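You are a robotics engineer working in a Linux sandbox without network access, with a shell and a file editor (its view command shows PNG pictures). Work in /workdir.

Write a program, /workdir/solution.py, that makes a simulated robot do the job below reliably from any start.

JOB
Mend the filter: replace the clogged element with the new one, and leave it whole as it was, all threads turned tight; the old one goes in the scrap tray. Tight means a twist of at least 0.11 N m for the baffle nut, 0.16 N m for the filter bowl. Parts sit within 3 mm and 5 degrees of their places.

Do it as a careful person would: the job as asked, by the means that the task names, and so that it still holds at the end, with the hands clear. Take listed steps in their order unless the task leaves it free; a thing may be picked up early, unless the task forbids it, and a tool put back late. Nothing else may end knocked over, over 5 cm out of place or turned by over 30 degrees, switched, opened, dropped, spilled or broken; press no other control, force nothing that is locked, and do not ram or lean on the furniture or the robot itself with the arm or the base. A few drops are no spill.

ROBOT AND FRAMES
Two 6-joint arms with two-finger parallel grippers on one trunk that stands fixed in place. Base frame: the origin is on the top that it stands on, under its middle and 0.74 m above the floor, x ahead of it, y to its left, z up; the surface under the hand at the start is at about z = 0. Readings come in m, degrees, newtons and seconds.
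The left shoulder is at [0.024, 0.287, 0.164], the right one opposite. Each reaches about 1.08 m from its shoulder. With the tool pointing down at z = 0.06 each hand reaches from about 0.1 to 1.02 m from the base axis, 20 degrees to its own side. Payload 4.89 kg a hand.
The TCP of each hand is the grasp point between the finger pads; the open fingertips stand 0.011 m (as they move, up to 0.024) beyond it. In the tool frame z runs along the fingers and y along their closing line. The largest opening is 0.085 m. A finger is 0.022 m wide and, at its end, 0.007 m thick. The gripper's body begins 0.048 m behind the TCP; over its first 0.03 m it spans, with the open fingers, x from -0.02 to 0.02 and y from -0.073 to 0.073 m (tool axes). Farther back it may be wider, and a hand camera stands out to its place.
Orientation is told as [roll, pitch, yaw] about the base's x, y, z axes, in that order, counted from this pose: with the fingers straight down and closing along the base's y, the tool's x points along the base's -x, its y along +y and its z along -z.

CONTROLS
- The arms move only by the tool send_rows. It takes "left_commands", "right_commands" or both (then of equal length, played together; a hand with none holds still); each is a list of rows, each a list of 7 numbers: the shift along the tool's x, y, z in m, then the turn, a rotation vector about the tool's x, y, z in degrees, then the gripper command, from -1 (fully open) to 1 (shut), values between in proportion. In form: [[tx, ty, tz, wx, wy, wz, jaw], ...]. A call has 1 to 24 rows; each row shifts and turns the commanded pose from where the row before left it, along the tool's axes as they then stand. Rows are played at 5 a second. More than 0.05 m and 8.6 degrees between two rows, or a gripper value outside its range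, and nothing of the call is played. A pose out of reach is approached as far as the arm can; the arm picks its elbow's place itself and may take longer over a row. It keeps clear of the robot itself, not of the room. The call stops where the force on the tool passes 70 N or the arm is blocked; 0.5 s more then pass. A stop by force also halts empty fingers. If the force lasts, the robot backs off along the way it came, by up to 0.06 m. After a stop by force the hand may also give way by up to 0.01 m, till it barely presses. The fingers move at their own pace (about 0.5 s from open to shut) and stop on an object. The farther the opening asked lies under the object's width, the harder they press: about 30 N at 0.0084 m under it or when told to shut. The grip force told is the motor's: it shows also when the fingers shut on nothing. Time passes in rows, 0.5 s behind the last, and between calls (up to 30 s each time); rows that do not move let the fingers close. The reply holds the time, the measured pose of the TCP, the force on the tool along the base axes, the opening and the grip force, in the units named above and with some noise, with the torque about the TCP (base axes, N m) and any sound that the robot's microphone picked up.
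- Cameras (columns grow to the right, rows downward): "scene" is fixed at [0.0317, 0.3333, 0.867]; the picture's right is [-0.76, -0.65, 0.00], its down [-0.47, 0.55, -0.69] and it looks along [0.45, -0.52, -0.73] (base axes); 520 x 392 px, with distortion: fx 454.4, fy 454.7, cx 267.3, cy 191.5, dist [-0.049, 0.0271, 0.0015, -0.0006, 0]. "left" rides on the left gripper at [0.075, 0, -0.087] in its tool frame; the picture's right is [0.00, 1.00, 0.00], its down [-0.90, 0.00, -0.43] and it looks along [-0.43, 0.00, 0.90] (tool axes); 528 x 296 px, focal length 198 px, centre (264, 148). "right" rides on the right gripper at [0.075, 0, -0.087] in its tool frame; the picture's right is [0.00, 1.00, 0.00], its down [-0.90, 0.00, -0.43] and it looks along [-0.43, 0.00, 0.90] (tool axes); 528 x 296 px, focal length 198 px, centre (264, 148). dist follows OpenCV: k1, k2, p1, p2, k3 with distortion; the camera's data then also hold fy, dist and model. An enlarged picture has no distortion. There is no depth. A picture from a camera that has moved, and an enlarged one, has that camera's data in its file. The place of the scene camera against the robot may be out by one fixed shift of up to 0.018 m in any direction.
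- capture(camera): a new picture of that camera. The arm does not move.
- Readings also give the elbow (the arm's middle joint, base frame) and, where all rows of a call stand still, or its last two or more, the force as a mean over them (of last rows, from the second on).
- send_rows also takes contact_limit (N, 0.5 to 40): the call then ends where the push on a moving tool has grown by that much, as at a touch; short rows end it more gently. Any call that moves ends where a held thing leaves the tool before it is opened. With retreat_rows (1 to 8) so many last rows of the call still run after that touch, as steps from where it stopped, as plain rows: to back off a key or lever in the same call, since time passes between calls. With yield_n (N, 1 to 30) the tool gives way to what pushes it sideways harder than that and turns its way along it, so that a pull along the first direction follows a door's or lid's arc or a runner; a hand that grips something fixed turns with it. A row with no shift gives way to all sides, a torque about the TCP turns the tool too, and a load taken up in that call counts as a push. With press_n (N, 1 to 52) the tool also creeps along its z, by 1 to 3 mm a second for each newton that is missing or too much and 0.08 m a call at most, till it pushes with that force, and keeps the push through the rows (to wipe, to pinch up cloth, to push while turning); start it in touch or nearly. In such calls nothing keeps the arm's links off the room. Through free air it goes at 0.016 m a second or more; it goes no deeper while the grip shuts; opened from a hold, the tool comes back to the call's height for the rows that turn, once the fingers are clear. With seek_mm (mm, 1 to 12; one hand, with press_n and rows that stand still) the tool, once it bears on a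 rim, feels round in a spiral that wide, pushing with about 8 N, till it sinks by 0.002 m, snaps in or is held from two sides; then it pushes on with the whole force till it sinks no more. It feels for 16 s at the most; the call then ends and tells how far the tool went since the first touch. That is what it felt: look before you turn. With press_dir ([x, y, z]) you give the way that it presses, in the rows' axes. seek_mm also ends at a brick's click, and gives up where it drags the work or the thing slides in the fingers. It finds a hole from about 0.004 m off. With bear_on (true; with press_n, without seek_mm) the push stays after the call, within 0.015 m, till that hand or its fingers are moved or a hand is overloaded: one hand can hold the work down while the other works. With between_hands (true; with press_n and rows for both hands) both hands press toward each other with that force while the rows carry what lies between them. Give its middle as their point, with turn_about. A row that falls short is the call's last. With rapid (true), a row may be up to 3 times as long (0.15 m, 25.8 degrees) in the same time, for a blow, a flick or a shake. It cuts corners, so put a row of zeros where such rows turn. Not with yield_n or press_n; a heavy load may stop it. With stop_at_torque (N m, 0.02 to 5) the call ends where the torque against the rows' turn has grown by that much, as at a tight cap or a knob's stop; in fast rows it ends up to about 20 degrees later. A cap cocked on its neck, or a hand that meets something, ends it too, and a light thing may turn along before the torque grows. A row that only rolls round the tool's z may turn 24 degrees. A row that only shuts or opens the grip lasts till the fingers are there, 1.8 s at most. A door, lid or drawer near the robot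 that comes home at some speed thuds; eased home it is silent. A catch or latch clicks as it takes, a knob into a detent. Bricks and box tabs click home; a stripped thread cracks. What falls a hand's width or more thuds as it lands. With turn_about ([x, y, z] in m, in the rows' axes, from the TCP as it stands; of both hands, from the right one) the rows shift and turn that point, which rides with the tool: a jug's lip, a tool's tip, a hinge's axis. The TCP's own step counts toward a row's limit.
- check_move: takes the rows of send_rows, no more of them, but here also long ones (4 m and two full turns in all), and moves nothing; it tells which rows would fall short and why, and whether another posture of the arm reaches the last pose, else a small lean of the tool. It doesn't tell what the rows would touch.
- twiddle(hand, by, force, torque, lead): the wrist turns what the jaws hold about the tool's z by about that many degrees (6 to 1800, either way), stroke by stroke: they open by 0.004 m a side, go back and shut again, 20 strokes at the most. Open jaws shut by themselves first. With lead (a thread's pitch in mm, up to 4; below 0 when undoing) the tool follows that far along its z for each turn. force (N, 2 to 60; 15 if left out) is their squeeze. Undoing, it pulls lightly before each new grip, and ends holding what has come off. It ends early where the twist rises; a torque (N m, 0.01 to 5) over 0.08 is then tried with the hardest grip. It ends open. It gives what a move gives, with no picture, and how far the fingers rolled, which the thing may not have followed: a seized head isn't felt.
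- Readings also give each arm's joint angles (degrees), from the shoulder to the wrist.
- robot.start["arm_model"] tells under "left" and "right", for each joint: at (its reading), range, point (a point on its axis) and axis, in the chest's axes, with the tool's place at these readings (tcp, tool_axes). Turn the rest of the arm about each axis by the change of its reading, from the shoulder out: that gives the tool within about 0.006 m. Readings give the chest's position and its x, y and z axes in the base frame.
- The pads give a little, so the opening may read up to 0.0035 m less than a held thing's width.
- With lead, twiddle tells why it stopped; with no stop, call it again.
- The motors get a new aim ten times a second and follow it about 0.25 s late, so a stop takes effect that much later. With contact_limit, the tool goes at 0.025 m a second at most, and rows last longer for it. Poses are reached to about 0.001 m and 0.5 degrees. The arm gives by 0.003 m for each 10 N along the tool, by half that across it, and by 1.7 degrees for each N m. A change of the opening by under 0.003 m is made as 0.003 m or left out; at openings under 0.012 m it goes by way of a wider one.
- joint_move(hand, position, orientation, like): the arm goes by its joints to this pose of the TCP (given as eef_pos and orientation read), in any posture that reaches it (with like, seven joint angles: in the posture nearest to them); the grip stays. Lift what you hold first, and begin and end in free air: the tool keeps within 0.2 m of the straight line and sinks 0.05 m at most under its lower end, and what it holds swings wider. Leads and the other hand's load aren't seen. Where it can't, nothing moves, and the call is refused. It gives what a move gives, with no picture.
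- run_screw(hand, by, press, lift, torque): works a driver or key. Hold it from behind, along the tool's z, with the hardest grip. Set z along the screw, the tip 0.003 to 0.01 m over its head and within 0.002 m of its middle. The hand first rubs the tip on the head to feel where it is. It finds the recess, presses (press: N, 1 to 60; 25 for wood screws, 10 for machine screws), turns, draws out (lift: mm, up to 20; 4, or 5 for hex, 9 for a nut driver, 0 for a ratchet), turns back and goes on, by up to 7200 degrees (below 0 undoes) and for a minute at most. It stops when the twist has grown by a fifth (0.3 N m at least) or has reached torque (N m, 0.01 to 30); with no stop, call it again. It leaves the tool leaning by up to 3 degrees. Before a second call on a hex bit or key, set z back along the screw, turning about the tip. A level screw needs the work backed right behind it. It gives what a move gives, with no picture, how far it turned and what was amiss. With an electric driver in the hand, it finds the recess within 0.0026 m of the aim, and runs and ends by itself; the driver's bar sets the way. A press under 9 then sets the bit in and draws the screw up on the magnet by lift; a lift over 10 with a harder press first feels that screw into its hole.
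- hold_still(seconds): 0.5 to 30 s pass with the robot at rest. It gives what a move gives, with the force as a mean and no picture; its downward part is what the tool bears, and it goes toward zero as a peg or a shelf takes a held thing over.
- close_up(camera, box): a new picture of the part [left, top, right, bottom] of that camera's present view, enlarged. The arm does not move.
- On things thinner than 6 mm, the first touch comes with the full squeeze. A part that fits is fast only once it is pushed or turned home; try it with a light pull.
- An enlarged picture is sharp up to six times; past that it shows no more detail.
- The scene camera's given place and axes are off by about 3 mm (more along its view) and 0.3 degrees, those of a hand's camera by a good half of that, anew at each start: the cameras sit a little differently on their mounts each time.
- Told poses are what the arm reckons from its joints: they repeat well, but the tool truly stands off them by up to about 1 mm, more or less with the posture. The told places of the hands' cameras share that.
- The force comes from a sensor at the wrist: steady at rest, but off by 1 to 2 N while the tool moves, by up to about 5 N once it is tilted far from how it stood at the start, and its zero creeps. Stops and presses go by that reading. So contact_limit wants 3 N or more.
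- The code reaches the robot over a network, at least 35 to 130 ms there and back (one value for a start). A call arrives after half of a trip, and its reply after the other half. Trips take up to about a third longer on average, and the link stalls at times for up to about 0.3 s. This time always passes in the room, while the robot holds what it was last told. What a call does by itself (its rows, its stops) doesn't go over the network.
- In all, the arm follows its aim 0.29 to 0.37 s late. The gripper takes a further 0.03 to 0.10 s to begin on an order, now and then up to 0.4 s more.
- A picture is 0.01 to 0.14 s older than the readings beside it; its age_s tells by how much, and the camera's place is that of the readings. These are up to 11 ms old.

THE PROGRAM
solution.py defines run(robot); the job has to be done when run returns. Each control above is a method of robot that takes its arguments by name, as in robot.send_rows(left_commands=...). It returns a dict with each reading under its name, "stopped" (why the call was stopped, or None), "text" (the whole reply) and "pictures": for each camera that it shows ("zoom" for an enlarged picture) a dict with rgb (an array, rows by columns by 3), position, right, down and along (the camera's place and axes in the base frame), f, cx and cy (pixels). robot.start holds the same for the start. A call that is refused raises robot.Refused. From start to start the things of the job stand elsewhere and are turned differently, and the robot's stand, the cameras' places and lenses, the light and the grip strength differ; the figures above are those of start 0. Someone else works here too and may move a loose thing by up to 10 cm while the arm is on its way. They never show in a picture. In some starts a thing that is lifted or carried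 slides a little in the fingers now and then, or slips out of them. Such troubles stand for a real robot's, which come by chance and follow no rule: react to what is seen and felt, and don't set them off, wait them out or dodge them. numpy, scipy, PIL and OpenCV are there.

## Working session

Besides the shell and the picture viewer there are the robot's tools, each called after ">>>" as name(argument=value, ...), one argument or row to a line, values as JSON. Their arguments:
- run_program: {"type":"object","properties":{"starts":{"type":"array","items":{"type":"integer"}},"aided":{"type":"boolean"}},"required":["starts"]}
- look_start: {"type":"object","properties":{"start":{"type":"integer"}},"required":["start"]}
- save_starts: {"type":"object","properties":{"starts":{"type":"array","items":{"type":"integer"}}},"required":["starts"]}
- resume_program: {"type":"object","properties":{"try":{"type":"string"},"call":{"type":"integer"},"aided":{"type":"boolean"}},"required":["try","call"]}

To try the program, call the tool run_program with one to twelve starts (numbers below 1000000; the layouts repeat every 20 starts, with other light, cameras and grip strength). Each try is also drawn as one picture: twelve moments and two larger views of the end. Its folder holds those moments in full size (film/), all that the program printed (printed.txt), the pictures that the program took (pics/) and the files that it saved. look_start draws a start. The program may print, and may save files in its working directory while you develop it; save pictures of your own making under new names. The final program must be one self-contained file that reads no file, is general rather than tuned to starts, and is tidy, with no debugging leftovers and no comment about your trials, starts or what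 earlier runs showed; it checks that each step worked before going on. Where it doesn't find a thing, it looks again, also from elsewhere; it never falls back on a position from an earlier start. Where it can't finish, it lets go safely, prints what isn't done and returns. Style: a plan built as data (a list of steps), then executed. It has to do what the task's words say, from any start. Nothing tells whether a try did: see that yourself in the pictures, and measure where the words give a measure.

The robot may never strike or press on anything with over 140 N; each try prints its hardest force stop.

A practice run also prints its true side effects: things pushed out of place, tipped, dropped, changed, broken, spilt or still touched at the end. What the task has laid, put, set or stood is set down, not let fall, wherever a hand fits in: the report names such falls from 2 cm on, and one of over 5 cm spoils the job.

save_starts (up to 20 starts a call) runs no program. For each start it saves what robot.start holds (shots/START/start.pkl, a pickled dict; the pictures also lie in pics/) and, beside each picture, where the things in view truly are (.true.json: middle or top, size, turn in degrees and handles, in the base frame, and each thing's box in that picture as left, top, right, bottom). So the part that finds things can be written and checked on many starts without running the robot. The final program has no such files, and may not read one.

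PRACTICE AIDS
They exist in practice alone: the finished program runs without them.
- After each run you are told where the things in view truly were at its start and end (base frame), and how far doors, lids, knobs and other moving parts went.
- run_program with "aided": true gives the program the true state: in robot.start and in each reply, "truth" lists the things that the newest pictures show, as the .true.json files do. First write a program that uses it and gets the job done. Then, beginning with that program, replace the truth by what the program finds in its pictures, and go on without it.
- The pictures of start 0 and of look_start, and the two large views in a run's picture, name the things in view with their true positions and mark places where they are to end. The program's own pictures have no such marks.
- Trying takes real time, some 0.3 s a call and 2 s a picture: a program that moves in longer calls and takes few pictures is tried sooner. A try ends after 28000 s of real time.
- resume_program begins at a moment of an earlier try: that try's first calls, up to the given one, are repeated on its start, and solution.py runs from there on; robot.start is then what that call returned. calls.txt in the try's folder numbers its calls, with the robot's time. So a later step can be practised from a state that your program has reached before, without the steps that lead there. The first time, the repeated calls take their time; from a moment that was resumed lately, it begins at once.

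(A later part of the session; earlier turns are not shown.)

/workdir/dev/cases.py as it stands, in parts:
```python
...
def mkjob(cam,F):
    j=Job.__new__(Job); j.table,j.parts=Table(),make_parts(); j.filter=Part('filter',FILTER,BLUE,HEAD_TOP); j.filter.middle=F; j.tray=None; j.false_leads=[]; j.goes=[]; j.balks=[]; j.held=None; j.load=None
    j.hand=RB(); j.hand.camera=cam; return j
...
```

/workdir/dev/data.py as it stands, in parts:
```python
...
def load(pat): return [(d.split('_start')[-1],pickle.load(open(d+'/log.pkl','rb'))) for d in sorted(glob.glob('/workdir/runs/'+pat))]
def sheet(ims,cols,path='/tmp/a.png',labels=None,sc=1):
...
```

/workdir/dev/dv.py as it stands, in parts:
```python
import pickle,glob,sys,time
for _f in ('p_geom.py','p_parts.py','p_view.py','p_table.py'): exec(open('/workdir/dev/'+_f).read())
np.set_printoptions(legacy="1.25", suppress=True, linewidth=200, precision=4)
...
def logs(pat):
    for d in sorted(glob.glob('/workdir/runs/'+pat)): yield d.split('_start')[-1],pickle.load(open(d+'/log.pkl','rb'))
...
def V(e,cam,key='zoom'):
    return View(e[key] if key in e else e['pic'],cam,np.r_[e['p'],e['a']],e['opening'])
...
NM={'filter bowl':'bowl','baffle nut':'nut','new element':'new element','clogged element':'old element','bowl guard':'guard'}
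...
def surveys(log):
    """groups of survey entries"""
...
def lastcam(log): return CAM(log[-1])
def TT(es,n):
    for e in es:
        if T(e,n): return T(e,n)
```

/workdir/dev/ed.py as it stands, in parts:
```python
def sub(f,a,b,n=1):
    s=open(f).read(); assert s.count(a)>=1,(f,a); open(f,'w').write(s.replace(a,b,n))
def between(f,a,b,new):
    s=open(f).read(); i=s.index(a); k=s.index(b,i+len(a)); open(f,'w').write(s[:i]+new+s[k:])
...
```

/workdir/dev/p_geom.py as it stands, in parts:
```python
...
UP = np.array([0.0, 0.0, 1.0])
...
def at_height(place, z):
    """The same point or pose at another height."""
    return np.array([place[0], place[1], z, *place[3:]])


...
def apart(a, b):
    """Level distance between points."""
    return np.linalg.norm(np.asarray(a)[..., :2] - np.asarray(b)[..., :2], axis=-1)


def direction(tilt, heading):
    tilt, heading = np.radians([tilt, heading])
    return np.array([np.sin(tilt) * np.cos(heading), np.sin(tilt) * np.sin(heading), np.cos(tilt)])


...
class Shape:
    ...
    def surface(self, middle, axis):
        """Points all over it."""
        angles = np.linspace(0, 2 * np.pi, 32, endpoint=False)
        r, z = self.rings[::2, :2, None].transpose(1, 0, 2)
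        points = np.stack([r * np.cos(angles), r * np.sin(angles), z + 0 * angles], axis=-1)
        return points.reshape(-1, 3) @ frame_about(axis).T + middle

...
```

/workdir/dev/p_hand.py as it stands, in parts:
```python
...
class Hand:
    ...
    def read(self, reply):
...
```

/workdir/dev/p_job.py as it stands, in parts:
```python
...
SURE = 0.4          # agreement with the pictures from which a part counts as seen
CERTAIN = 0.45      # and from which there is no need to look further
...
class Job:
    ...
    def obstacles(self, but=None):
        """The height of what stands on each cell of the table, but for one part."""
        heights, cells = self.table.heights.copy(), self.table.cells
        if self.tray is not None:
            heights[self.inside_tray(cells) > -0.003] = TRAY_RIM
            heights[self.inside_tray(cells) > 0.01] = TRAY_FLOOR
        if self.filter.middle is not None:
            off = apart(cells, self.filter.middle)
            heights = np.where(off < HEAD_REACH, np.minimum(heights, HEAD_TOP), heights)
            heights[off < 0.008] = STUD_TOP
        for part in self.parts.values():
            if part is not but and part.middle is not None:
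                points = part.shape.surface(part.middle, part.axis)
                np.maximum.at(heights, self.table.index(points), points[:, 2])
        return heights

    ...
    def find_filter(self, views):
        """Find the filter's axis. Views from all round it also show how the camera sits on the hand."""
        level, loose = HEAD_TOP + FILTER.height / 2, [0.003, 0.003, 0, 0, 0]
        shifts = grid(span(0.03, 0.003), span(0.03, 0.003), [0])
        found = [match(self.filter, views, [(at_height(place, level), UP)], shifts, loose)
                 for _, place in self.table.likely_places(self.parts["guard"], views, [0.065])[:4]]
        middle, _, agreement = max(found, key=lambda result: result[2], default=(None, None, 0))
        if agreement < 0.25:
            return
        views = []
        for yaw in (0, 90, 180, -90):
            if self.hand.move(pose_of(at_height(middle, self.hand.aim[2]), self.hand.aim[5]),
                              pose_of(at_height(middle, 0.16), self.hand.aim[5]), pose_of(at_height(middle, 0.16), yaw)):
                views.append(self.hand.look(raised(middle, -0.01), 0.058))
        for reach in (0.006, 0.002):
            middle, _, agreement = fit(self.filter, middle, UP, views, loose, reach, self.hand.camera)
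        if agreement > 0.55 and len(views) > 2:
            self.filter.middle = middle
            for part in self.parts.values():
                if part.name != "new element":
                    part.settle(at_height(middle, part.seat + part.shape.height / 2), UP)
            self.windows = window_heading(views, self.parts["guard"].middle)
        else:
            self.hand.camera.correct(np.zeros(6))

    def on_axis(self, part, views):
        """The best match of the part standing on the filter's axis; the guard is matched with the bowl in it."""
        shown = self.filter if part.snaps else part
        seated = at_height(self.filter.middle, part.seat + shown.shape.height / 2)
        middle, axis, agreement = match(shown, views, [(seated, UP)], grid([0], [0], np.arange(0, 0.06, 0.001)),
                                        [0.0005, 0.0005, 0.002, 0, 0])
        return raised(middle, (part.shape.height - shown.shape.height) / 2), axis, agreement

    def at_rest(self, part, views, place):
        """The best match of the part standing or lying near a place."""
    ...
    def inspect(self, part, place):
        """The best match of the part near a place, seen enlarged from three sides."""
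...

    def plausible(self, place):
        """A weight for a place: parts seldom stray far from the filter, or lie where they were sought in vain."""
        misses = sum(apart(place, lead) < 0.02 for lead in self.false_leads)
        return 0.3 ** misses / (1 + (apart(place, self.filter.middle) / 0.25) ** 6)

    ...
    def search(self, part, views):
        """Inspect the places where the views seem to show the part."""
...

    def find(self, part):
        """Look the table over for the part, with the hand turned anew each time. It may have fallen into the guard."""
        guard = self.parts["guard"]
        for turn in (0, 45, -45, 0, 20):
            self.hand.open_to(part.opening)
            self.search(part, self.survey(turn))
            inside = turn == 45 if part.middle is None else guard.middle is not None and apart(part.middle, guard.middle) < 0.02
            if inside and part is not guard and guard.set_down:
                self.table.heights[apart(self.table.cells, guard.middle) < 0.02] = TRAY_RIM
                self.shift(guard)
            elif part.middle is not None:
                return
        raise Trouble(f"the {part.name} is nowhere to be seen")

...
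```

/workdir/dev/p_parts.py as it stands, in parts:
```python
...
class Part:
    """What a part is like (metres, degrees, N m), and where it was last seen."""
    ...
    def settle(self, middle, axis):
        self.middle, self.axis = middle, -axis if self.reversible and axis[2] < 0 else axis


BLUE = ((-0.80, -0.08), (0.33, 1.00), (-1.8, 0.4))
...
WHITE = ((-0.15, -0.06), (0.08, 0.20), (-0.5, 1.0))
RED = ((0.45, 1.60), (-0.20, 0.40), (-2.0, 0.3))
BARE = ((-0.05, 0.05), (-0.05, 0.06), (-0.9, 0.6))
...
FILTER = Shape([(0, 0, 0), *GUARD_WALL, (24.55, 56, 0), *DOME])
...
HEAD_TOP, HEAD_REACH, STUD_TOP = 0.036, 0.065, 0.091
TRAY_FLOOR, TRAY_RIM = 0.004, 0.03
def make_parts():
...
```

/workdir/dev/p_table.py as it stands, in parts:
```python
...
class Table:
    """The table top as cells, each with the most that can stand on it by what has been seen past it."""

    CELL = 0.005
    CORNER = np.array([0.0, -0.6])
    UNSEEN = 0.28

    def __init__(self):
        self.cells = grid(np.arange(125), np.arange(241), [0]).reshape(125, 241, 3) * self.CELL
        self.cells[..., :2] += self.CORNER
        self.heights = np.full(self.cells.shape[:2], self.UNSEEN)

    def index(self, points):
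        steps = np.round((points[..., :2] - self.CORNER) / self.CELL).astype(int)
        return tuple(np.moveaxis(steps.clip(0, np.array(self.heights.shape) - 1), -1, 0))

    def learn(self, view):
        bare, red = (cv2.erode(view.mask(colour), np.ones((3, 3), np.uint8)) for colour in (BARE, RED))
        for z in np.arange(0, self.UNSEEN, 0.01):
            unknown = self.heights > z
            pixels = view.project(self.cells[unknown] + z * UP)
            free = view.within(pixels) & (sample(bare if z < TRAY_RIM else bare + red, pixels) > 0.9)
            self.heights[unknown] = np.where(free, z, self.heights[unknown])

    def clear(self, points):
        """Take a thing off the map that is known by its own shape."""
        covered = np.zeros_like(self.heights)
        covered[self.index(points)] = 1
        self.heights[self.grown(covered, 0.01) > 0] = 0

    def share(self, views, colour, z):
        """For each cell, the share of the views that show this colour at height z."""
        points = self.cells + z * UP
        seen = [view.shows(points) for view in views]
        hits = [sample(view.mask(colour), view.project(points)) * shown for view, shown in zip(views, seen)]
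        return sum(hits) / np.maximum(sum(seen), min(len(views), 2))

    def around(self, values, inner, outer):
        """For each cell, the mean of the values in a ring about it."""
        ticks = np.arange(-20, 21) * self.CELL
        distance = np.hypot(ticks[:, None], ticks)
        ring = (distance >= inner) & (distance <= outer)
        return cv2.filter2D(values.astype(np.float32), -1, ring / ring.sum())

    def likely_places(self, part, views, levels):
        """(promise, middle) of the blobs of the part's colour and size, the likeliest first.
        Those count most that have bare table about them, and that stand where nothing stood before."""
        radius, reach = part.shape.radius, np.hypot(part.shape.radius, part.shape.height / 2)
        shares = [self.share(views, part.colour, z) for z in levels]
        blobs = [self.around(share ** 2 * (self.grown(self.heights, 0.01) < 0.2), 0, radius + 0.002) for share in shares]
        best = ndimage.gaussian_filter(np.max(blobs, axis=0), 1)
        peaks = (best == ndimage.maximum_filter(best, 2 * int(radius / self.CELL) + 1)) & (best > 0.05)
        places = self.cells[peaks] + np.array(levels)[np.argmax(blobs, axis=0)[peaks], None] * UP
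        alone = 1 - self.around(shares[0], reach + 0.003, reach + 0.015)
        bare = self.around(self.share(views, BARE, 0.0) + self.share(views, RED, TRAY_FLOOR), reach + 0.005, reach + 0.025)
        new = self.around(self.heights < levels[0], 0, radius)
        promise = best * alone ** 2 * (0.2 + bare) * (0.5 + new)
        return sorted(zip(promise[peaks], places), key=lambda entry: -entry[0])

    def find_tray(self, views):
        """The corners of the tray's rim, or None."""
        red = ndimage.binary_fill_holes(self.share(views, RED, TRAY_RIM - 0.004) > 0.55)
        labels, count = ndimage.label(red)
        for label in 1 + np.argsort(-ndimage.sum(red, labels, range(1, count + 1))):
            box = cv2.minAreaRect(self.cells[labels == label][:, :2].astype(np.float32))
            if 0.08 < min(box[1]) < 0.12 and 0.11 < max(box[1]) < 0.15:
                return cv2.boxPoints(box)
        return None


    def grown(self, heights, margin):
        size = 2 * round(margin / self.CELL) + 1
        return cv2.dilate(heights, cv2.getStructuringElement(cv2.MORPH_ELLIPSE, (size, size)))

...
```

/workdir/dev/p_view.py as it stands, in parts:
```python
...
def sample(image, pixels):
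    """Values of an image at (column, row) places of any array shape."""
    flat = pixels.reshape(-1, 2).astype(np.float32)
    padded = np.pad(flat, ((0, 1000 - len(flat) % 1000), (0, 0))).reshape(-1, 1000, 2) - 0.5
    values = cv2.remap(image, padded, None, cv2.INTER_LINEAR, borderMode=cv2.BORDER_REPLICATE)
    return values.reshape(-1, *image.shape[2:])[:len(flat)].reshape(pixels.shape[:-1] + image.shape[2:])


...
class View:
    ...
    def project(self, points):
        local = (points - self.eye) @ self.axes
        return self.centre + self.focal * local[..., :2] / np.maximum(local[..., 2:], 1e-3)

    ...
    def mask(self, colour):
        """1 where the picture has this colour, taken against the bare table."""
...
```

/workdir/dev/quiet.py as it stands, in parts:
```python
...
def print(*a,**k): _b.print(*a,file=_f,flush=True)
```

View /tmp/a.png

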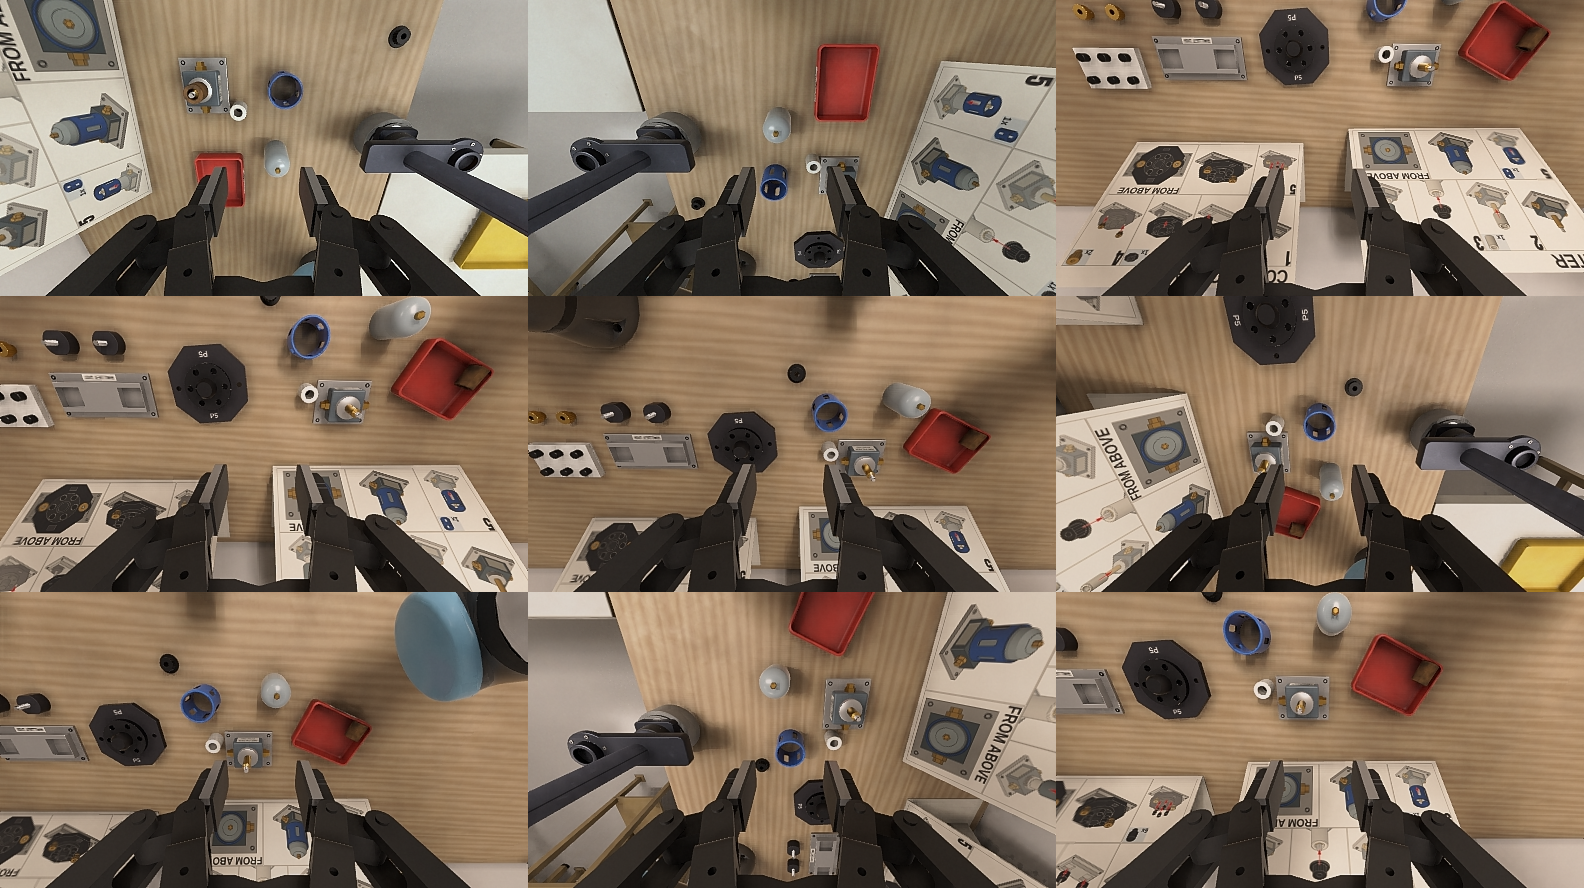

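```bash
cd /workdir/dev; cat cases.py; sed -n 158,200p ../runs/030_start103/trace.txt | cut -c1-150
```

```text
from dv import *
class RB:  # fake robot
    pass
exec(open('p_hand.py').read()); exec(open('p_job.py').read())
def mkjob(cam,F):
    j=Job.__new__(Job); j.table,j.parts=Table(),make_parts(); j.filter=Part('filter',FILTER,BLUE,HEAD_TOP); j.filter.middle=F; j.tray=None; j.false_leads=[]; j.goes=[]; j.balks=[]; j.held=None; j.load=None
    j.hand=RB(); j.hand.camera=cam; return j
def axis_of(t):
    return UP if t['tilt']<5 else None
def cases(pat,most=3):
    for s,log in logs(pat):
        cam=lastcam(log); j=mkjob(cam,log[-1]['F'])
        G=surveys(log); seen=set()
        for g in G:
            vs=[V(e,cam) for e in g]
            names=[n for n in NM if TT(g,n) and apart(TT(g,n)['centre'],j.filter.middle)>0.01]
            key=tuple((n,tuple(np.round(TT(g,n)['centre'],2)),round(g[0]['a'][2]/45)) for n in names)
            if key in seen or len(seen)>=most: continue
            seen.add(key)
            for v in vs: j.table.learn(v)
            if j.tray is None: j.tray=j.table.find_tray(vs)
            for n in names: yield s,round(g[0]['t']),j,vs,j.parts[NM[n]],TT(g,n)
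1015.5   INJECT ('new element', 'put_on') [0.3324, 0.0256, 0.1498] 0.0
1015.5   find new element
1050.8    survey -> <7> tray [0.3055 0.2135] [0.314, 0.211, 0.015]
1050.8    search new element <7>
1065.7     anyhow -> ([0.3528 0.0494 0.0612] [ 0.2351 -0.0264 -0.9716] 0.232) err [-16.2  82.4  43.2] tilt 166/0 (old)
1065.7     inspect -> ([0.3479 0.0499 0.0614] [-0.  0.  1.] 0.199) err [-21.1  82.9  43.4] tilt 0/0 (old)
1078.0     anyhow -> ([ 0.5035 -0.0609  0.0142] [-0.024  -0.9995  0.0212] 0.488) err [134.5 -27.9  -3.8] tilt 89/0 (old)
1078.0     inspect -> ([ 0.5102 -0.0611  0.0153] [ 0.0304  0.9994 -0.0156] 0.500) err [141.2 -28.1  -2.7] tilt 91/0 (old)
1078.0    search ->  [ 0.5102 -0.0611  0.0153] err [141.2 -28.1  -2.7] tilt 89/0 (old) q 0.49
1078.0   pick_up new element
1086.7    approach -> ([  0.5099  -0.0716   0.0305   0.     -15.      88.2582] 0.044) 
1088.6    confirm RAISES Astray 
1088.6    close_on RAISES Astray 
1088.6    pick_up RAISES Astray 
1088.6   find new element
1123.3    survey -> <7> tray [0.3055 0.2135] [0.314, 0.211, 0.015]
1123.3    search new element <7>
1139.0     anyhow -> ([0.3531 0.0496 0.0614] [ 0.2433 -0.0295 -0.9695] 0.240) err [-15.9  82.6  43.4] tilt 166/0 (old)
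1139.0     inspect -> ([0.348  0.05   0.0617] [0. 0. 1.] 0.211) err [-21.   83.   43.7] tilt 0/0 (old)
1150.5     anyhow -> ([0.315  0.0748 0.0442] [-0.0122 -0.0212 -0.9997] 0.137) err [-54.  107.8  26.2] tilt 179/0 (old)
1150.5     inspect -> ([0.3237 0.0807 0.021 ] [-0.9743  0.2251 -0.0003] 0.182) err [-45.3 113.7   3. ] tilt 90/0 (old)
1161.5     anyhow -> ([0.2105 0.0907 0.0221] [-0.0037  0.0076 -1.    ] 0.072) err [-158.5  123.7    4.1] tilt 180/0 (old)
1161.5     inspect -> ([0.21   0.1056 0.0128] [-0.9402  0.3406 -0.0021] 0.232) err [-159.   138.6   -5.2] tilt 90/0 (old)
1161.5    search ->  None  q 0.07
1196.4    survey -> <7> tray [0.3044 0.212 ] [0.314, 0.211, 0.015]
1196.4    search new element <7>
1212.6     anyhow -> ([0.3566 0.0542 0.059 ] [-0.4266 -0.2966  0.8544] 0.249) err [-12.4  87.2  41. ] tilt 31/0 (old)
1212.6     inspect -> ([0.3657 0.0385 0.0201] [-0.2902  0.9568 -0.0196] 0.224) err [-3.3 71.5  2.1] tilt 91/0 (old)
1224.6     anyhow -> ([0.375  0.01   0.0135] [0. 0. 1.] 0.000) err [ 6.  43.  -4.5] tilt 0/0 (old)
1224.6     inspect -> ([0.3636 0.0137 0.0163] [ 1.     -0.0002  0.0036] 0.220) err [-5.4 46.7 -1.7] tilt 90/0 (old)
1236.4     anyhow -> ([ 0.3281 -0.0074  0.0213] [ 0.0764  0.67   -0.7384] 0.201) err [-40.9  25.6   3.3] tilt 138/0 (old)
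1236.4     inspect -> ([ 0.3295 -0.0135  0.0137] [0.9996 0.0214 0.0209] 0.179) err [-39.5  19.5  -4.3] tilt 89/0 (old)
1236.4    search ->  None  q 0.20
1236.4    shift guard
1236.4     carry_out take_off shifted guard
1236.4      pick_up guard
1244.5       approach -> ([ 0.2397 -0.0316  0.048   0.      0.     45.    ] 0.071) 
1246.5       confirm ->  [ 0.2395 -0.0314  0.029 ] err [-0.5 -0.4  0. ] tilt 0/180 (old) q 0.90
1251.9       confirm ->  [ 0.2396 -0.0313  0.029 ] err [-0.4 -0.3  0. ] tilt 0/180 (old) q 0.91
1260.8       close_on -> True 
1262.4      park
1263.5       measure_load -> True [ 0.3 -0.1 17.9] [-0.    0.01 -1.  ] err [-0.1 -0.2 -0. ] tilt 0/180 q 0.85
1272.1       approach -> ([  0.3701  -0.0703   0.047    0.      -0.     -90.    ] 0.071) 
```

```bash
cd /workdir/dev; cat > x.py <<'E'
from cases import *
for s,log in logs('030_start103'):
    sv=surveys(log)
    g=[g for g in sv if g[0]['t']>1015][0]
    for e in g[:3]: print(e['t'],[(t['name'],t.get('centre')) for t in e['truth']])
    cam=lastcam(log); j=mkjob(cam,log[-1]['F']); print(j.filter.middle, cam.table_hue)
    for gg in sv:
        if gg[0]['t']<1040:
            for e in gg: j.table.learn(V(e,cam))
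    vs=[V(e,cam) for e in g]
    p=j.parts['new element']
    for pr,pl in j.table.likely_places(p,vs,[0.9*p.shape.radius,0.7*p.shape.height])[:12]: print(round(pr,3),pl,j.at_rest(p,vs,pl))
    print(j.at_rest(p,vs,np.array([0.327,-0.019,0.018])))
    ims=[]
    for v in vs[:6]:
        px=v.project(np.array([0.327,-0.019,0.036]))
        x,y=px.astype(int); x=max(x,40);y=max(y,40)
        ims+=[v.rgb[y-40:y+40,x-40:x+40].astype(np.uint8),(v.mask(WHITE)[y-40:y+40,x-40:x+40]*255).astype(np.uint8)]
        pts=np.array([0.327,-0.019,0.036])+np.array([0.012*direction(90,h) for h in range(0,360,60)])
        print(sample(v.tones,v.project(pts))[:,:2].mean(0)-cam.table_hue, sample(v.rgb,v.project(pts)).mean(0))
    sheet(ims,6,sc=3)
E
python x.py
```

```text
1025.0 []
1028.5 []
1031.1 []
[0.3479 0.0499 0.0805] [ 0.1961 -0.2453]
0.322 [0.215  0.09   0.0135] (array([0.2214, 0.0959, 0.0182]), array([ 0.9996, -0.0159, -0.0237]), 0.3516693799434528)
0.205 [ 0.495  -0.065   0.0252] (array([ 0.5191, -0.0417,  0.0201]), array([ 0.9427,  0.3172, -0.1035]), 0.435314890273416)
0.137 [ 0.545  -0.6     0.0135] (array([ 0.5312, -0.5793,  0.0156]), array([0.8805, 0.4727, 0.0354]), 0.46622374986316567)
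0.118 [0.32   0.01   0.0135] (array([0.3364, 0.0043, 0.0168]), array([ 0.4443,  0.8927, -0.0758]), 0.3939135500584515)
0.113 [0.375  0.01   0.0135] (array([0.3611, 0.0119, 0.0222]), array([ 0.9993, -0.0351,  0.0099]), 0.45530163486022196)
0.104 [ 0.52   -0.205   0.0252] (array([ 0.52 , -0.205,  0.018]), array([0., 0., 1.]), 0.0)
0.087 [0.375  0.085  0.0135] (array([0.3588, 0.0621, 0.0187]), array([-0.1379,  0.9903,  0.0198]), 0.40356253088310456)
0.078 [ 0.355  -0.535   0.0135] (array([ 0.3509, -0.5595,  0.0175]), array([-0.7934,  0.5917,  0.143 ]), 0.4433003825691086)
0.057 [ 0.25   -0.445   0.0252] (array([ 0.2462, -0.4365,  0.0139]), array([-0.3708,  0.9285, -0.018 ]), 0.18350010072503106)
0.055 [ 0.25   -0.365   0.0252] (array([ 0.2476, -0.3569,  0.0139]), array([ 0.1677,  0.9856, -0.0208]), 0.16421175351444003)
0.053 [0.59   0.41   0.0135] (array([0.6039, 0.38  , 0.0192]), array([0.467 , 0.8842, 0.009 ]), 0.43072062569904274)
0.053 [0.505  0.315  0.0135] (array([0.5281, 0.3055, 0.0231]), array([0., 0., 1.]), 0.41952603173362585)
(array([ 0.3264, -0.0191,  0.0193]), array([-0., -0.,  1.]), 0.670698883395492)
[-0.1466  0.1958] [236.5895 225.485  214.9154]
[-0.1467  0.1922] [230.478  219.5562 208.4297]
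[-0.1395  0.1898] [210.1718 199.0387 188.7812]
[-0.1457  0.1955] [219.2513 208.8082 199.0977]
[-0.1279  0.1681] [207.9849 194.8334 181.0547]
[-0.1336  0.1743] [212.845  200.5563 187.5119]
```

View /tmp/a.png

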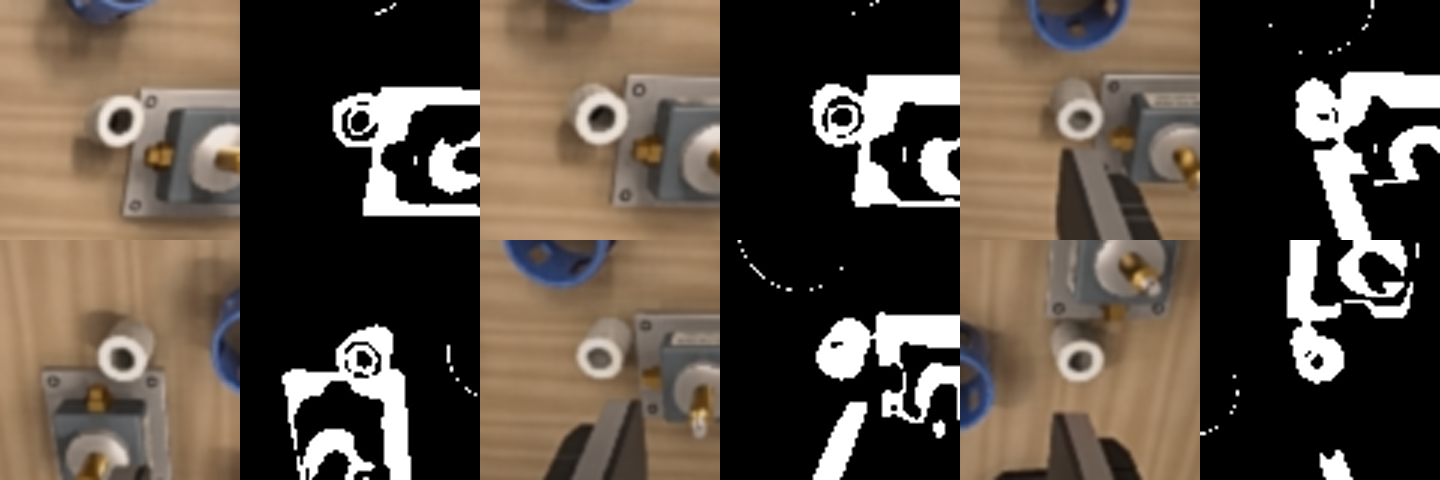

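```bash
cd /workdir/dev; cat > x.py <<'E'
from cases import *
import re
t=Table(); d=pickle.load(open('../runs/030_start103/table.pkl','rb')); t.heights=d['h']
for l in open('../runs/030_start103/trace.txt'):
    m=re.search(r'search ->  \[(.*?)\]',l)
    if m:
        p=np.array(m.group(1).split(),float); print(p, t.heights[t.index(p)], t.grown(t.heights,0.01)[t.index(p)], t.around(t.heights<0.01,0,0.015)[t.index(p)].round(2))
im=cv2.applyColorMap((t.heights/0.28*255).astype(np.uint8),cv2.COLORMAP_VIRIDIS)
cv2.imwrite('/tmp/a.png',cv2.resize(im[::-1,::-1],None,fx=5,fy=5,interpolation=cv2.INTER_NEAREST))
E
python x.py
```

```text
[ 0.3692 -0.0325  0.0185] 0.0 0.0 1.0
[ 0.0784 -0.0244  0.028 ] 0.0 0.0 1.0
[0.3163 0.2565 0.019 ] 0.0 0.0 1.0
[0.3156 0.2558 0.0183] 0.0 0.0 1.0
[0.3152 0.2565 0.0193] 0.0 0.0 1.0
[0.2969 0.269  0.0177] 0.0 0.0 1.0
[0.2984 0.2683 0.0179] 0.0 0.0 1.0
[ 0.2886 -0.0485  0.0185] 0.0 0.0 1.0
[ 0.5102 -0.0611  0.0153] 0.0 0.0 1.0
[ 0.5351 -0.0418  0.021 ] 0.0 0.0 1.0
[ 0.5475 -0.0382  0.0202] 0.0 0.0 1.0
[0.5285 0.1222 0.0288] 0.0 0.0 1.0
[ 0.5451 -0.2081  0.0205] 0.0 0.0 1.0
[ 0.5415 -0.2036  0.0397] 0.0 0.0 1.0
[0.5359 0.0472 0.0459] 0.0 0.28 0.72
[0.55   0.0267 0.0358] 0.28 0.28 0.21
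[0.5358 0.0468 0.0457] 0.0 0.28 0.72
[0.5359 0.047  0.0463] 0.0 0.28 0.72
[0.5498 0.0264 0.036 ] 0.28 0.28 0.21
[0.5358 0.047  0.046 ] 0.0 0.28 0.72
[ 0.3382 -0.3391  0.0146] 0.0 0.0 1.0
[0.536  0.0468 0.0462] 0.0 0.28 0.72
[ 0.5651 -0.0375  0.0435] 0.0 0.0 1.0
[ 0.5709 -0.041   0.03  ] 0.0 0.0 1.0
[0.5185 0.2113 0.0296] 0.0 0.0 1.0
[0.5219 0.2123 0.0228] 0.0 0.0 1.0
[ 0.3382 -0.3391  0.0142] 0.0 0.0 1.0
[ 0.5508 -0.2057  0.015 ] 0.0 0.0 1.0
[ 0.5648 -0.2284  0.0203] 0.0 0.0 1.0
[ 0.3309 -0.3382  0.0333] 0.0 0.0 1.0
```

View /tmp/a.png

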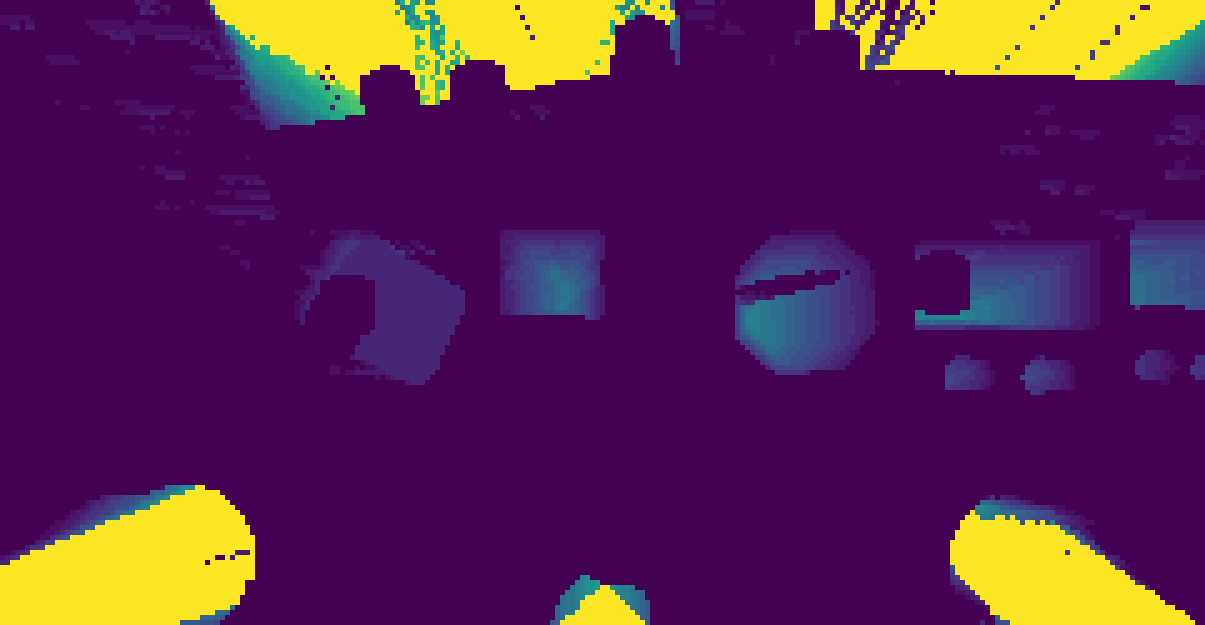

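```bash
cd /workdir/dev; cat ed.py; cat t6.py | head -30; cp p_*.py bak/; cat > x.py <<'E'
from ed import *
sub('p_table.py','''    def clear(self, points):
        """Take a thing off the map that is known by its own shape."""
        covered = np.zeros_like(self.heights)
        covered[self.index(points)] = 1
        self.heights[self.grown(covered, 0.01) > 0] = 0
''','''    def without(self, points):
        """The heights, less a thing that is known by its own shape."""
        covered = np.zeros_like(self.heights)
        covered[self.index(points)] = 1
        return self.heights * (self.grown(covered, 0.01) == 0)
''')
E
python x.py; grep -n "without" p_table.py
```

```text
def sub(f,a,b,n=1):
    s=open(f).read(); assert s.count(a)>=1,(f,a); open(f,'w').write(s.replace(a,b,n))
def between(f,a,b,new):
    s=open(f).read(); i=s.index(a); k=s.index(b,i+len(a)); open(f,'w').write(s[:i]+new+s[k:])
J='p_job.py'
from cases import *
for r,t,name,tn in (('84',324.1,'bowl','filter bowl'),):
  for s,log in logs('029_start'+r):
    es=[e for e in log if e['tag']=='inspect' and e['t']<t+.1][-3:]; e=es[-1]; j=mkjob(CAM(e),e['F']); vs=[V(x,CAM(e)) for x in es]; p=j.parts[name]
    print(e['args'],TT(es,tn)['centre'],TT(es,tn)['tilt']); print(j.at_rest(p,vs,e['args'][0]),j.anyhow(p,vs,e['args'][0]))
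for r in ('89','90'):
  for s,log in logs('029_start'+r):
    es=[e for e in log if e['tag']=='inspect' and e['step']!='look_round']
    for k in range(0,len(es)-2,3):
        g=es[k:k+3]; e=g[0]; tr=TT(g,'baffle nut')
        if tr and apart(tr['centre'],e['args'][0])<0.02:
            j=mkjob(CAM(e),e['F']); vs=[V(x,CAM(e)) for x in g]; p=j.parts['nut']
            print(s,tr['centre'],tr['tilt'],j.at_rest(p,vs,e['args'][0]),j.anyhow(p,vs,e['args'][0]))
28:    def without(self, points):
```

```bash
cd /workdir/dev; cat > x.py <<'E'
from ed import *
between('p_table.py','    def likely_places(','    def find_tray(','''    def best_cells(self, values, gap, count):
        """The indices of the highest values, each some way from the others."""
        values, found = values.copy(), []
        while len(found) < count and np.isfinite(values.max()):
            found.append(np.unravel_index(values.argmax(), values.shape))
            values[apart(self.cells, self.cells[found[-1]]) < gap] = -np.inf
        return found

    def likely_places(self, part, views, levels, count, weights=1.0):
        """(promise, middle) of the patches of the part's colour, the likeliest first. Those count most
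        that have its size, have bare table about them, and stand where nothing stood before."""
        radius, reach = part.shape.radius, np.hypot(part.shape.radius, part.shape.height / 2)
        low = self.grown(self.heights, 0.01) < self.TALL
        shares = [self.share(views, part.colour, z) for z in levels]
        blobs = np.array([self.around(share ** 2 * low, 0, radius + 0.002) for share in shares])
        alone = 1 - self.around(shares[0], reach + 0.003, reach + 0.015)
        ground = self.share(views, BARE, 0.0) + self.share(views, RED, TRAY_FLOOR)
        bare = self.around(ground, reach + 0.005, reach + 0.025)
        new = self.around(self.heights < levels[0], 0, radius)
        promise = ndimage.gaussian_filter(blobs.max(axis=0), 1) * alone ** 2 * (0.2 + bare) * (0.3 + new) * weights
        return [(promise[cell], at_height(self.cells[cell], levels[blobs.argmax(axis=0)[cell]]))
                for cell in self.best_cells(promise, 0.01 + radius, count)]

''')
sub('p_table.py','    UNSEEN = 0.28\n','    TALL, UNSEEN = 0.2, 0.28\n')
sub('p_table.py','return None\n\n\n','return None\n\n')
sub(J,'''self.table.likely_places(self.parts["guard"], views, [0.065])[:4]]''','''self.table.likely_places(self.parts["guard"], views, [0.065], 4)]''')
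sub(J,'''        heights, cells = self.table.heights.copy(), self.table.cells
''','''        heights, cells = self.table.heights.copy(), self.table.cells
        if but and but.middle is not None and but.bottom < 0.01:
            heights = self.table.without(but.shape.surface(but.middle, but.axis))
''')
between(J,'    def plausible(','    def find(self','''    def plausible(self, part):
        """A weight for each cell. Parts seldom stray far from the filter, or lie where they were sought in vain
        or where another one is."""
        cells = self.table.cells
        others = [other.middle for other in self.parts.values() if other is not part and other.set_down]
        misses = sum(apart(cells, place) < 0.02 for place in self.false_leads + others)
        return 0.3 ** misses / (1 + (apart(cells, self.filter.middle) / 0.25) ** 6)

    def suspects(self, part, views):
        """The few places at which the views seem to show the part, the likeliest first."""
        levels, scores = [0.9 * part.shape.radius, 0.7 * part.shape.height], []
        for promise, place in self.table.likely_places(part, views, levels, 8, self.plausible(part)):
            middle, _, agreement = self.at_rest(part, views, place)
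            scores.append((promise * agreement ** 4, middle if agreement > CERTAIN else place))
        scores.append((max(0.25 * self.on_axis(part, views)[2] ** 4, 0.003), self.filter.middle))
        places = []
        for _, place in sorted(scores, key=lambda entry: -entry[0]):
            places += [place] * all(apart(place, other) > 0.015 for other in places)
        return places[:3]

    def search(self, part, views):
        """Inspect the places where the views seem to show the part. It can't be inside something tall."""
        best = (None, UP, SURE)
        for place in self.suspects(part, views):
            if best[2] < CERTAIN:
                seen = self.inspect(part, place)
                if seen[2] > SURE and self.table.heights[self.table.index(seen[0])] < self.table.TALL:
                    best = max(best, seen, key=lambda result: result[2])
                else:
                    self.false_leads.append(place)
        middle, axis, _ = best
        part.settle(middle, -axis if part.snaps and axis @ part.axis < 0 else axis)

''')
E
python x.py; cat > t7.py <<'E'
# rank of the true place among suspects, old and new code
import sys,time
ver=sys.argv[1]
from dv import *
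for f in ('p_geom.py','p_parts.py','p_view.py','p_table.py','p_hand.py','p_job.py'): exec(open(('bak/' if ver=='old' else '')+f).read())
class RB: pass
def mkjob(cam,F):
    j=Job.__new__(Job); j.table,j.parts=Table(),make_parts(); j.filter=Part('filter',FILTER,BLUE,HEAD_TOP); j.filter.middle=F; j.tray=None; j.false_leads=[]; j.goes=[]; j.balks=[]; j.held=None; j.load=None
    j.hand=RB(); j.hand.camera=cam; return j
TN={v:k for k,v in NM.items()}
res=[]
for pat in sys.argv[2:]:
  for s,log in logs(pat):
    cam=lastcam(log); j=mkjob(cam,log[-1]['F']); G=surveys(log); seen=set()
    for gi,g in enumerate(G):
        vs=[V(e,cam) for e in g]
        for v in vs: j.table.learn(v)
        missing=[n for n,(m,a) in g[0]['parts'].items() if m is None] if gi else ['new element']
        if len(missing)!=1 or g[0]['held']: continue
        n=missing[0]; tr=TT(g,TN[n])
        if s=='103' and n=='new element' and gi and not tr and g[0]['t']>1015: tr=dict(centre=[0.327,-0.019,0.018],tilt=0)
        if not tr: continue
        key=(n,tuple(np.round(tr['centre'],2)))
        if key in seen: continue
        seen.add(key)
        for m,(mid,a) in g[0]['parts'].items():
            j.parts[m].middle,j.parts[m].axis=mid,a; j.parts[m].set_down=mid is not None and apart(mid,j.filter.middle)>0.08 and m!='new element'
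        t0=time.process_time(); S=j.suspects(j.parts[n],vs); d=[apart(p,tr['centre']) for p in S]
        r=next((k for k,x in enumerate(d) if x<0.022),9); res.append(r)
        if r: print(s,round(g[0]['t']),n,tr['centre'],tr['tilt'],'rank',r,np.round(d,3),round(time.process_time()-t0,1),flush=True)
print(ver,len(res),np.bincount(res))
E
(timeout 560 python t7.py old '030_*' > /tmp/o.txt 2>&1 &); timeout 560 python t7.py new '030_*' > /tmp/n.txt 2>&1; cat /tmp/o.txt; echo; cat /tmp/n.txt
```

```text
100 487 nut [0.008, -0.181, 0.008] 0 rank 2 [0.213 0.349 0.008] 7.3
103 1025 new element [0.327, -0.019, 0.018] 0 rank 9 [0.072 0.174 0.156] 8.3
95 9 new element [0.391, -0.226, 0.018] 0 rank 1 [0.117 0.006 0.089] 8.0
old 48 [45  1  1  0  0  0  0  0  0  1]

100 487 nut [0.008, -0.181, 0.008] 0 rank 9 [0.319 0.195 0.345] 12.4
95 9 new element [0.391, -0.226, 0.018] 0 rank 1 [0.128 0.003 0.127] 9.9
```

```bash
cd /workdir/dev; cat > x.py <<'E'
from cases import *
for pat,t0,name in (('030_start100',480,'nut'),('030_start103',1015,'new element'),('030_start95',0,'new element')):
  for s,log in logs(pat):
    sv=surveys(log)
    g=[g for g in sv if g[0]['t']>t0][0]
    cam=lastcam(log); j=mkjob(cam,log[-1]['F']); print(j.filter.middle)
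    for gg in sv:
        if gg[0]['t']<=g[0]['t']:
            for e in gg: j.table.learn(V(e,cam))
    vs=[V(e,cam) for e in g]
    p=j.parts[name]
    for pr,pl in j.table.likely_places(p,vs,[0.9*p.shape.radius,0.7*p.shape.height],12,j.plausible(p)): print(round(pr,4),pl,j.at_rest(p,vs,pl))
E
python x.py
```

```text
[ 0.3479 -0.1     0.0805]
0.1984 [ 0.2    -0.1     0.0152] (array([ 0.2111, -0.0815,  0.0144]), array([ 0.4972,  0.8017, -0.3318]), 0.3787301080959232)
0.0869 [ 0.34   -0.275   0.0152] (array([ 0.3333, -0.2911,  0.0088]), array([ 0.,  0., -1.]), 0.43343499463725194)
0.0847 [ 0.3    -0.275   0.0152] (array([ 0.3038, -0.2994,  0.0144]), array([ 0.8366, -0.4706, -0.2803]), 0.4717259760151944)
0.0729 [ 0.38   -0.315   0.0105] (array([ 0.3752, -0.3414,  0.0058]), array([0., 0., 1.]), 0.44350812128574274)
0.0683 [ 0.365  -0.29    0.0152] (array([ 0.3726, -0.3189,  0.0111]), array([ 0.8614, -0.3339, -0.3827]), 0.39740724526314886)
0.0597 [ 0.21   -0.075   0.0105] (array([ 0.2098, -0.0816,  0.0156]), array([ 0.3147,  0.8808, -0.3539]), 0.4005292727120879)
0.058 [ 0.275  -0.285   0.0152] (array([ 0.292 , -0.2934,  0.0083]), array([ 0., -0., -1.]), 0.45513923475698254)
0.0573 [ 0.21   -0.125   0.0152] (array([ 0.1991, -0.11  ,  0.0118]), array([ 0.,  0., -1.]), 0.4389947838925356)
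0.0426 [ 0.255  -0.305   0.0152] (array([ 0.2627, -0.3291,  0.0036]), array([ 0., -0., -1.]), 0.3928040408275965)
0.0422 [ 0.23   -0.1     0.0105] (array([ 0.2187, -0.1081,  0.0211]), array([ 0.8363, -0.3952, -0.3801]), 0.4338225613767176)
0.0337 [ 0.385  -0.37    0.0105] (array([ 0.3756, -0.3419,  0.0054]), array([0., 0., 1.]), 0.44648404094906036)
0.0324 [ 0.175  -0.09    0.0105] (array([ 0.1907, -0.1129,  0.0208]), array([-0.6859, -0.5799, -0.4397]), 0.4572593660562774)
[0.3479 0.0499 0.0805]
0.3589 [ 0.325  -0.015   0.0252] (array([ 0.3264, -0.0191,  0.0193]), array([-0., -0.,  1.]), 0.6705404608496847)
0.2726 [0.21   0.09   0.0135] (array([0.2214, 0.0959, 0.0183]), array([ 0.9997, -0.0118, -0.0229]), 0.347994862804354)
0.2123 [ 0.485  -0.065   0.0252] (array([ 0.5086, -0.0706,  0.0175]), array([ 0., -0.,  1.]), 0.351798521716101)
0.1734 [ 0.33   -0.04    0.0252] (array([ 0.3264, -0.0191,  0.0193]), array([-0., -0.,  1.]), 0.670698883395492)
0.1606 [0.235  0.095  0.0135] (array([0.2218, 0.093 , 0.0127]), array([ 0.2401,  0.9697, -0.0452]), 0.3342961218128989)
0.1559 [0.305  0.085  0.0135] (array([0.323 , 0.0793, 0.0144]), array([ 0.992 , -0.028 ,  0.1231]), 0.5441021174923896)
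0.1438 [0.385  0.005  0.0135] (array([0.3618, 0.0111, 0.0199]), array([ 0.9986,  0.0501, -0.0177]), 0.45042626509113687)
0.1425 [0.3    0.05   0.0252] (array([0.3231, 0.0735, 0.0156]), array([ 0.9936, -0.0234,  0.1109]), 0.4939251493272285)
0.1221 [0.305  0.025  0.0135] (array([0.3273, 0.0033, 0.0191]), array([0., 0., 1.]), 0.41936957066178054)
0.1161 [0.38   0.1    0.0135] (array([0.3654, 0.0836, 0.0137]), array([ 0.9963, -0.0854,  0.0104]), 0.39815920884722306)
0.094 [ 0.475  -0.04    0.0252] (array([ 0.5035, -0.0243,  0.0203]), array([-0.,  0.,  1.]), 0.4226069696540221)
0.0925 [0.185  0.095  0.0135] (array([0.2081, 0.0911, 0.0183]), array([-0.3329,  0.9427,  0.0216]), 0.2478641249554872)
[ 0.3482 -0.1506  0.0805]
0.2381 [ 0.32   -0.1     0.0135] (array([ 0.323, -0.117,  0.013]), array([0.9924, 0.0024, 0.1229]), 0.5960680225383328)
0.2021 [ 0.375  -0.1     0.0135] (array([ 0.3631, -0.1163,  0.017 ]), array([ 0.9972, -0.0332, -0.0672]), 0.4433204303013197)
0.1848 [ 0.3    -0.18    0.0135] (array([ 0.324 , -0.1748,  0.0149]), array([0., 0., 1.]), 0.43537806526856054)
0.1818 [ 0.3    -0.12    0.0252] (array([ 0.3241, -0.1147,  0.0222]), array([-0.,  0.,  1.]), 0.3506064978305008)
0.1503 [ 0.3    -0.15    0.0252] (array([ 0.322 , -0.1274,  0.0169]), array([0.9909, 0.016 , 0.1333]), 0.43732717010063216)
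0.1277 [ 0.32   -0.2     0.0135] (array([ 0.3241, -0.176 ,  0.0145]), array([0., 0., 1.]), 0.4177200915886725)
0.1169 [ 0.525  -0.265   0.0252] (array([ 0.555 , -0.2477,  0.0117]), array([-0.9666,  0.2541, -0.0318]), 0.39999195872855425)
0.0883 [ 0.41   -0.25    0.0135] (array([ 0.391 , -0.2287,  0.0187]), array([-0.,  0.,  1.]), 0.5658029008589649)
0.0829 [ 0.345  -0.095   0.0135] (array([ 0.3635, -0.1165,  0.0145]), array([ 0.9944, -0.051 , -0.093 ]), 0.47394118593788187)
0.0658 [ 0.325  -0.125   0.0135] (array([ 0.3374, -0.1203,  0.0135]), array([ 0.8535,  0.5189, -0.0487]), 0.3876027733618677)
0.0623 [ 0.4    -0.22    0.0252] (array([ 0.3909, -0.2287,  0.0187]), array([-0.,  0.,  1.]), 0.5616651720389104)
0.0622 [ 0.395  -0.12    0.0135] (array([ 0.3699, -0.1189,  0.0141]), array([-0.9772,  0.1778,  0.1163]), 0.3963934643699238)
```

```bash
cd /workdir/dev; cat > t8.py <<'E'
# cache the maps that the candidate ranking is made of
import sys
from cases import *
TN={v:k for k,v in NM.items()}
out=[]
for pat in sys.argv[2:]:
  for s,log in logs(pat):
    if log[-1]['F'] is None: continue
    cam=lastcam(log); j=mkjob(cam,log[-1]['F']); G=surveys(log); seen=set()
    for gi,g in enumerate(G[:9]):
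        vs=[V(e,cam) for e in g]
        for v in vs: j.table.learn(v)
        missing=[n for n,(m,a) in g[0]['parts'].items() if m is None] if gi else ['new element']
        if len(missing)!=1 or g[0]['held']: continue
        n=missing[0]; tr=TT(g,TN[n])
        if s=='103' and n=='new element' and gi and not tr and g[0]['t']>1015: tr=dict(centre=[0.327,-0.019,0.018],tilt=0)
        if not tr or apart(tr['centre'],j.filter.middle)<0.01: continue
        key=(n,tuple(np.round(tr['centre'],2)))
        if key in seen: continue
        seen.add(key); p=j.parts[n]; t=j.table; levels=[0.9*p.shape.radius,0.7*p.shape.height]
        out.append(dict(run=pat[:3]+'_'+s,t=g[0]['t'],first=gi==0,name=n,truth=np.array(tr['centre']),F=j.filter.middle,h=t.heights.astype(np.float32),levels=levels,
            shares=[t.share(vs,p.colour,z).astype(np.float32) for z in levels],ground=(t.share(vs,BARE,0.0)+t.share(vs,RED,TRAY_FLOOR)).astype(np.float32),
            others=[mid for m,(mid,a) in g[0]['parts'].items() if m!=n and mid is not None and apart(mid,j.filter.middle)>0.06]))
pickle.dump(out,open(sys.argv[1],'wb')); print(len(out))
E
ls ../runs | cut -c1-3 | uniq -c | tail -8; (timeout 570 python t8.py /tmp/c1.pkl '030_*' '026_*' '025_*' > /tmp/o.txt 2>&1 &); timeout 570 python t8.py /tmp/c2.pkl '029_*' '028_*' > /tmp/n.txt 2>&1; sleep 5; cat /tmp/o.txt /tmp/n.txt
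```

```text
      1 023
      1 024
     10 025
     12 026
      1 027
     12 028
     12 029
     12 030
79
```

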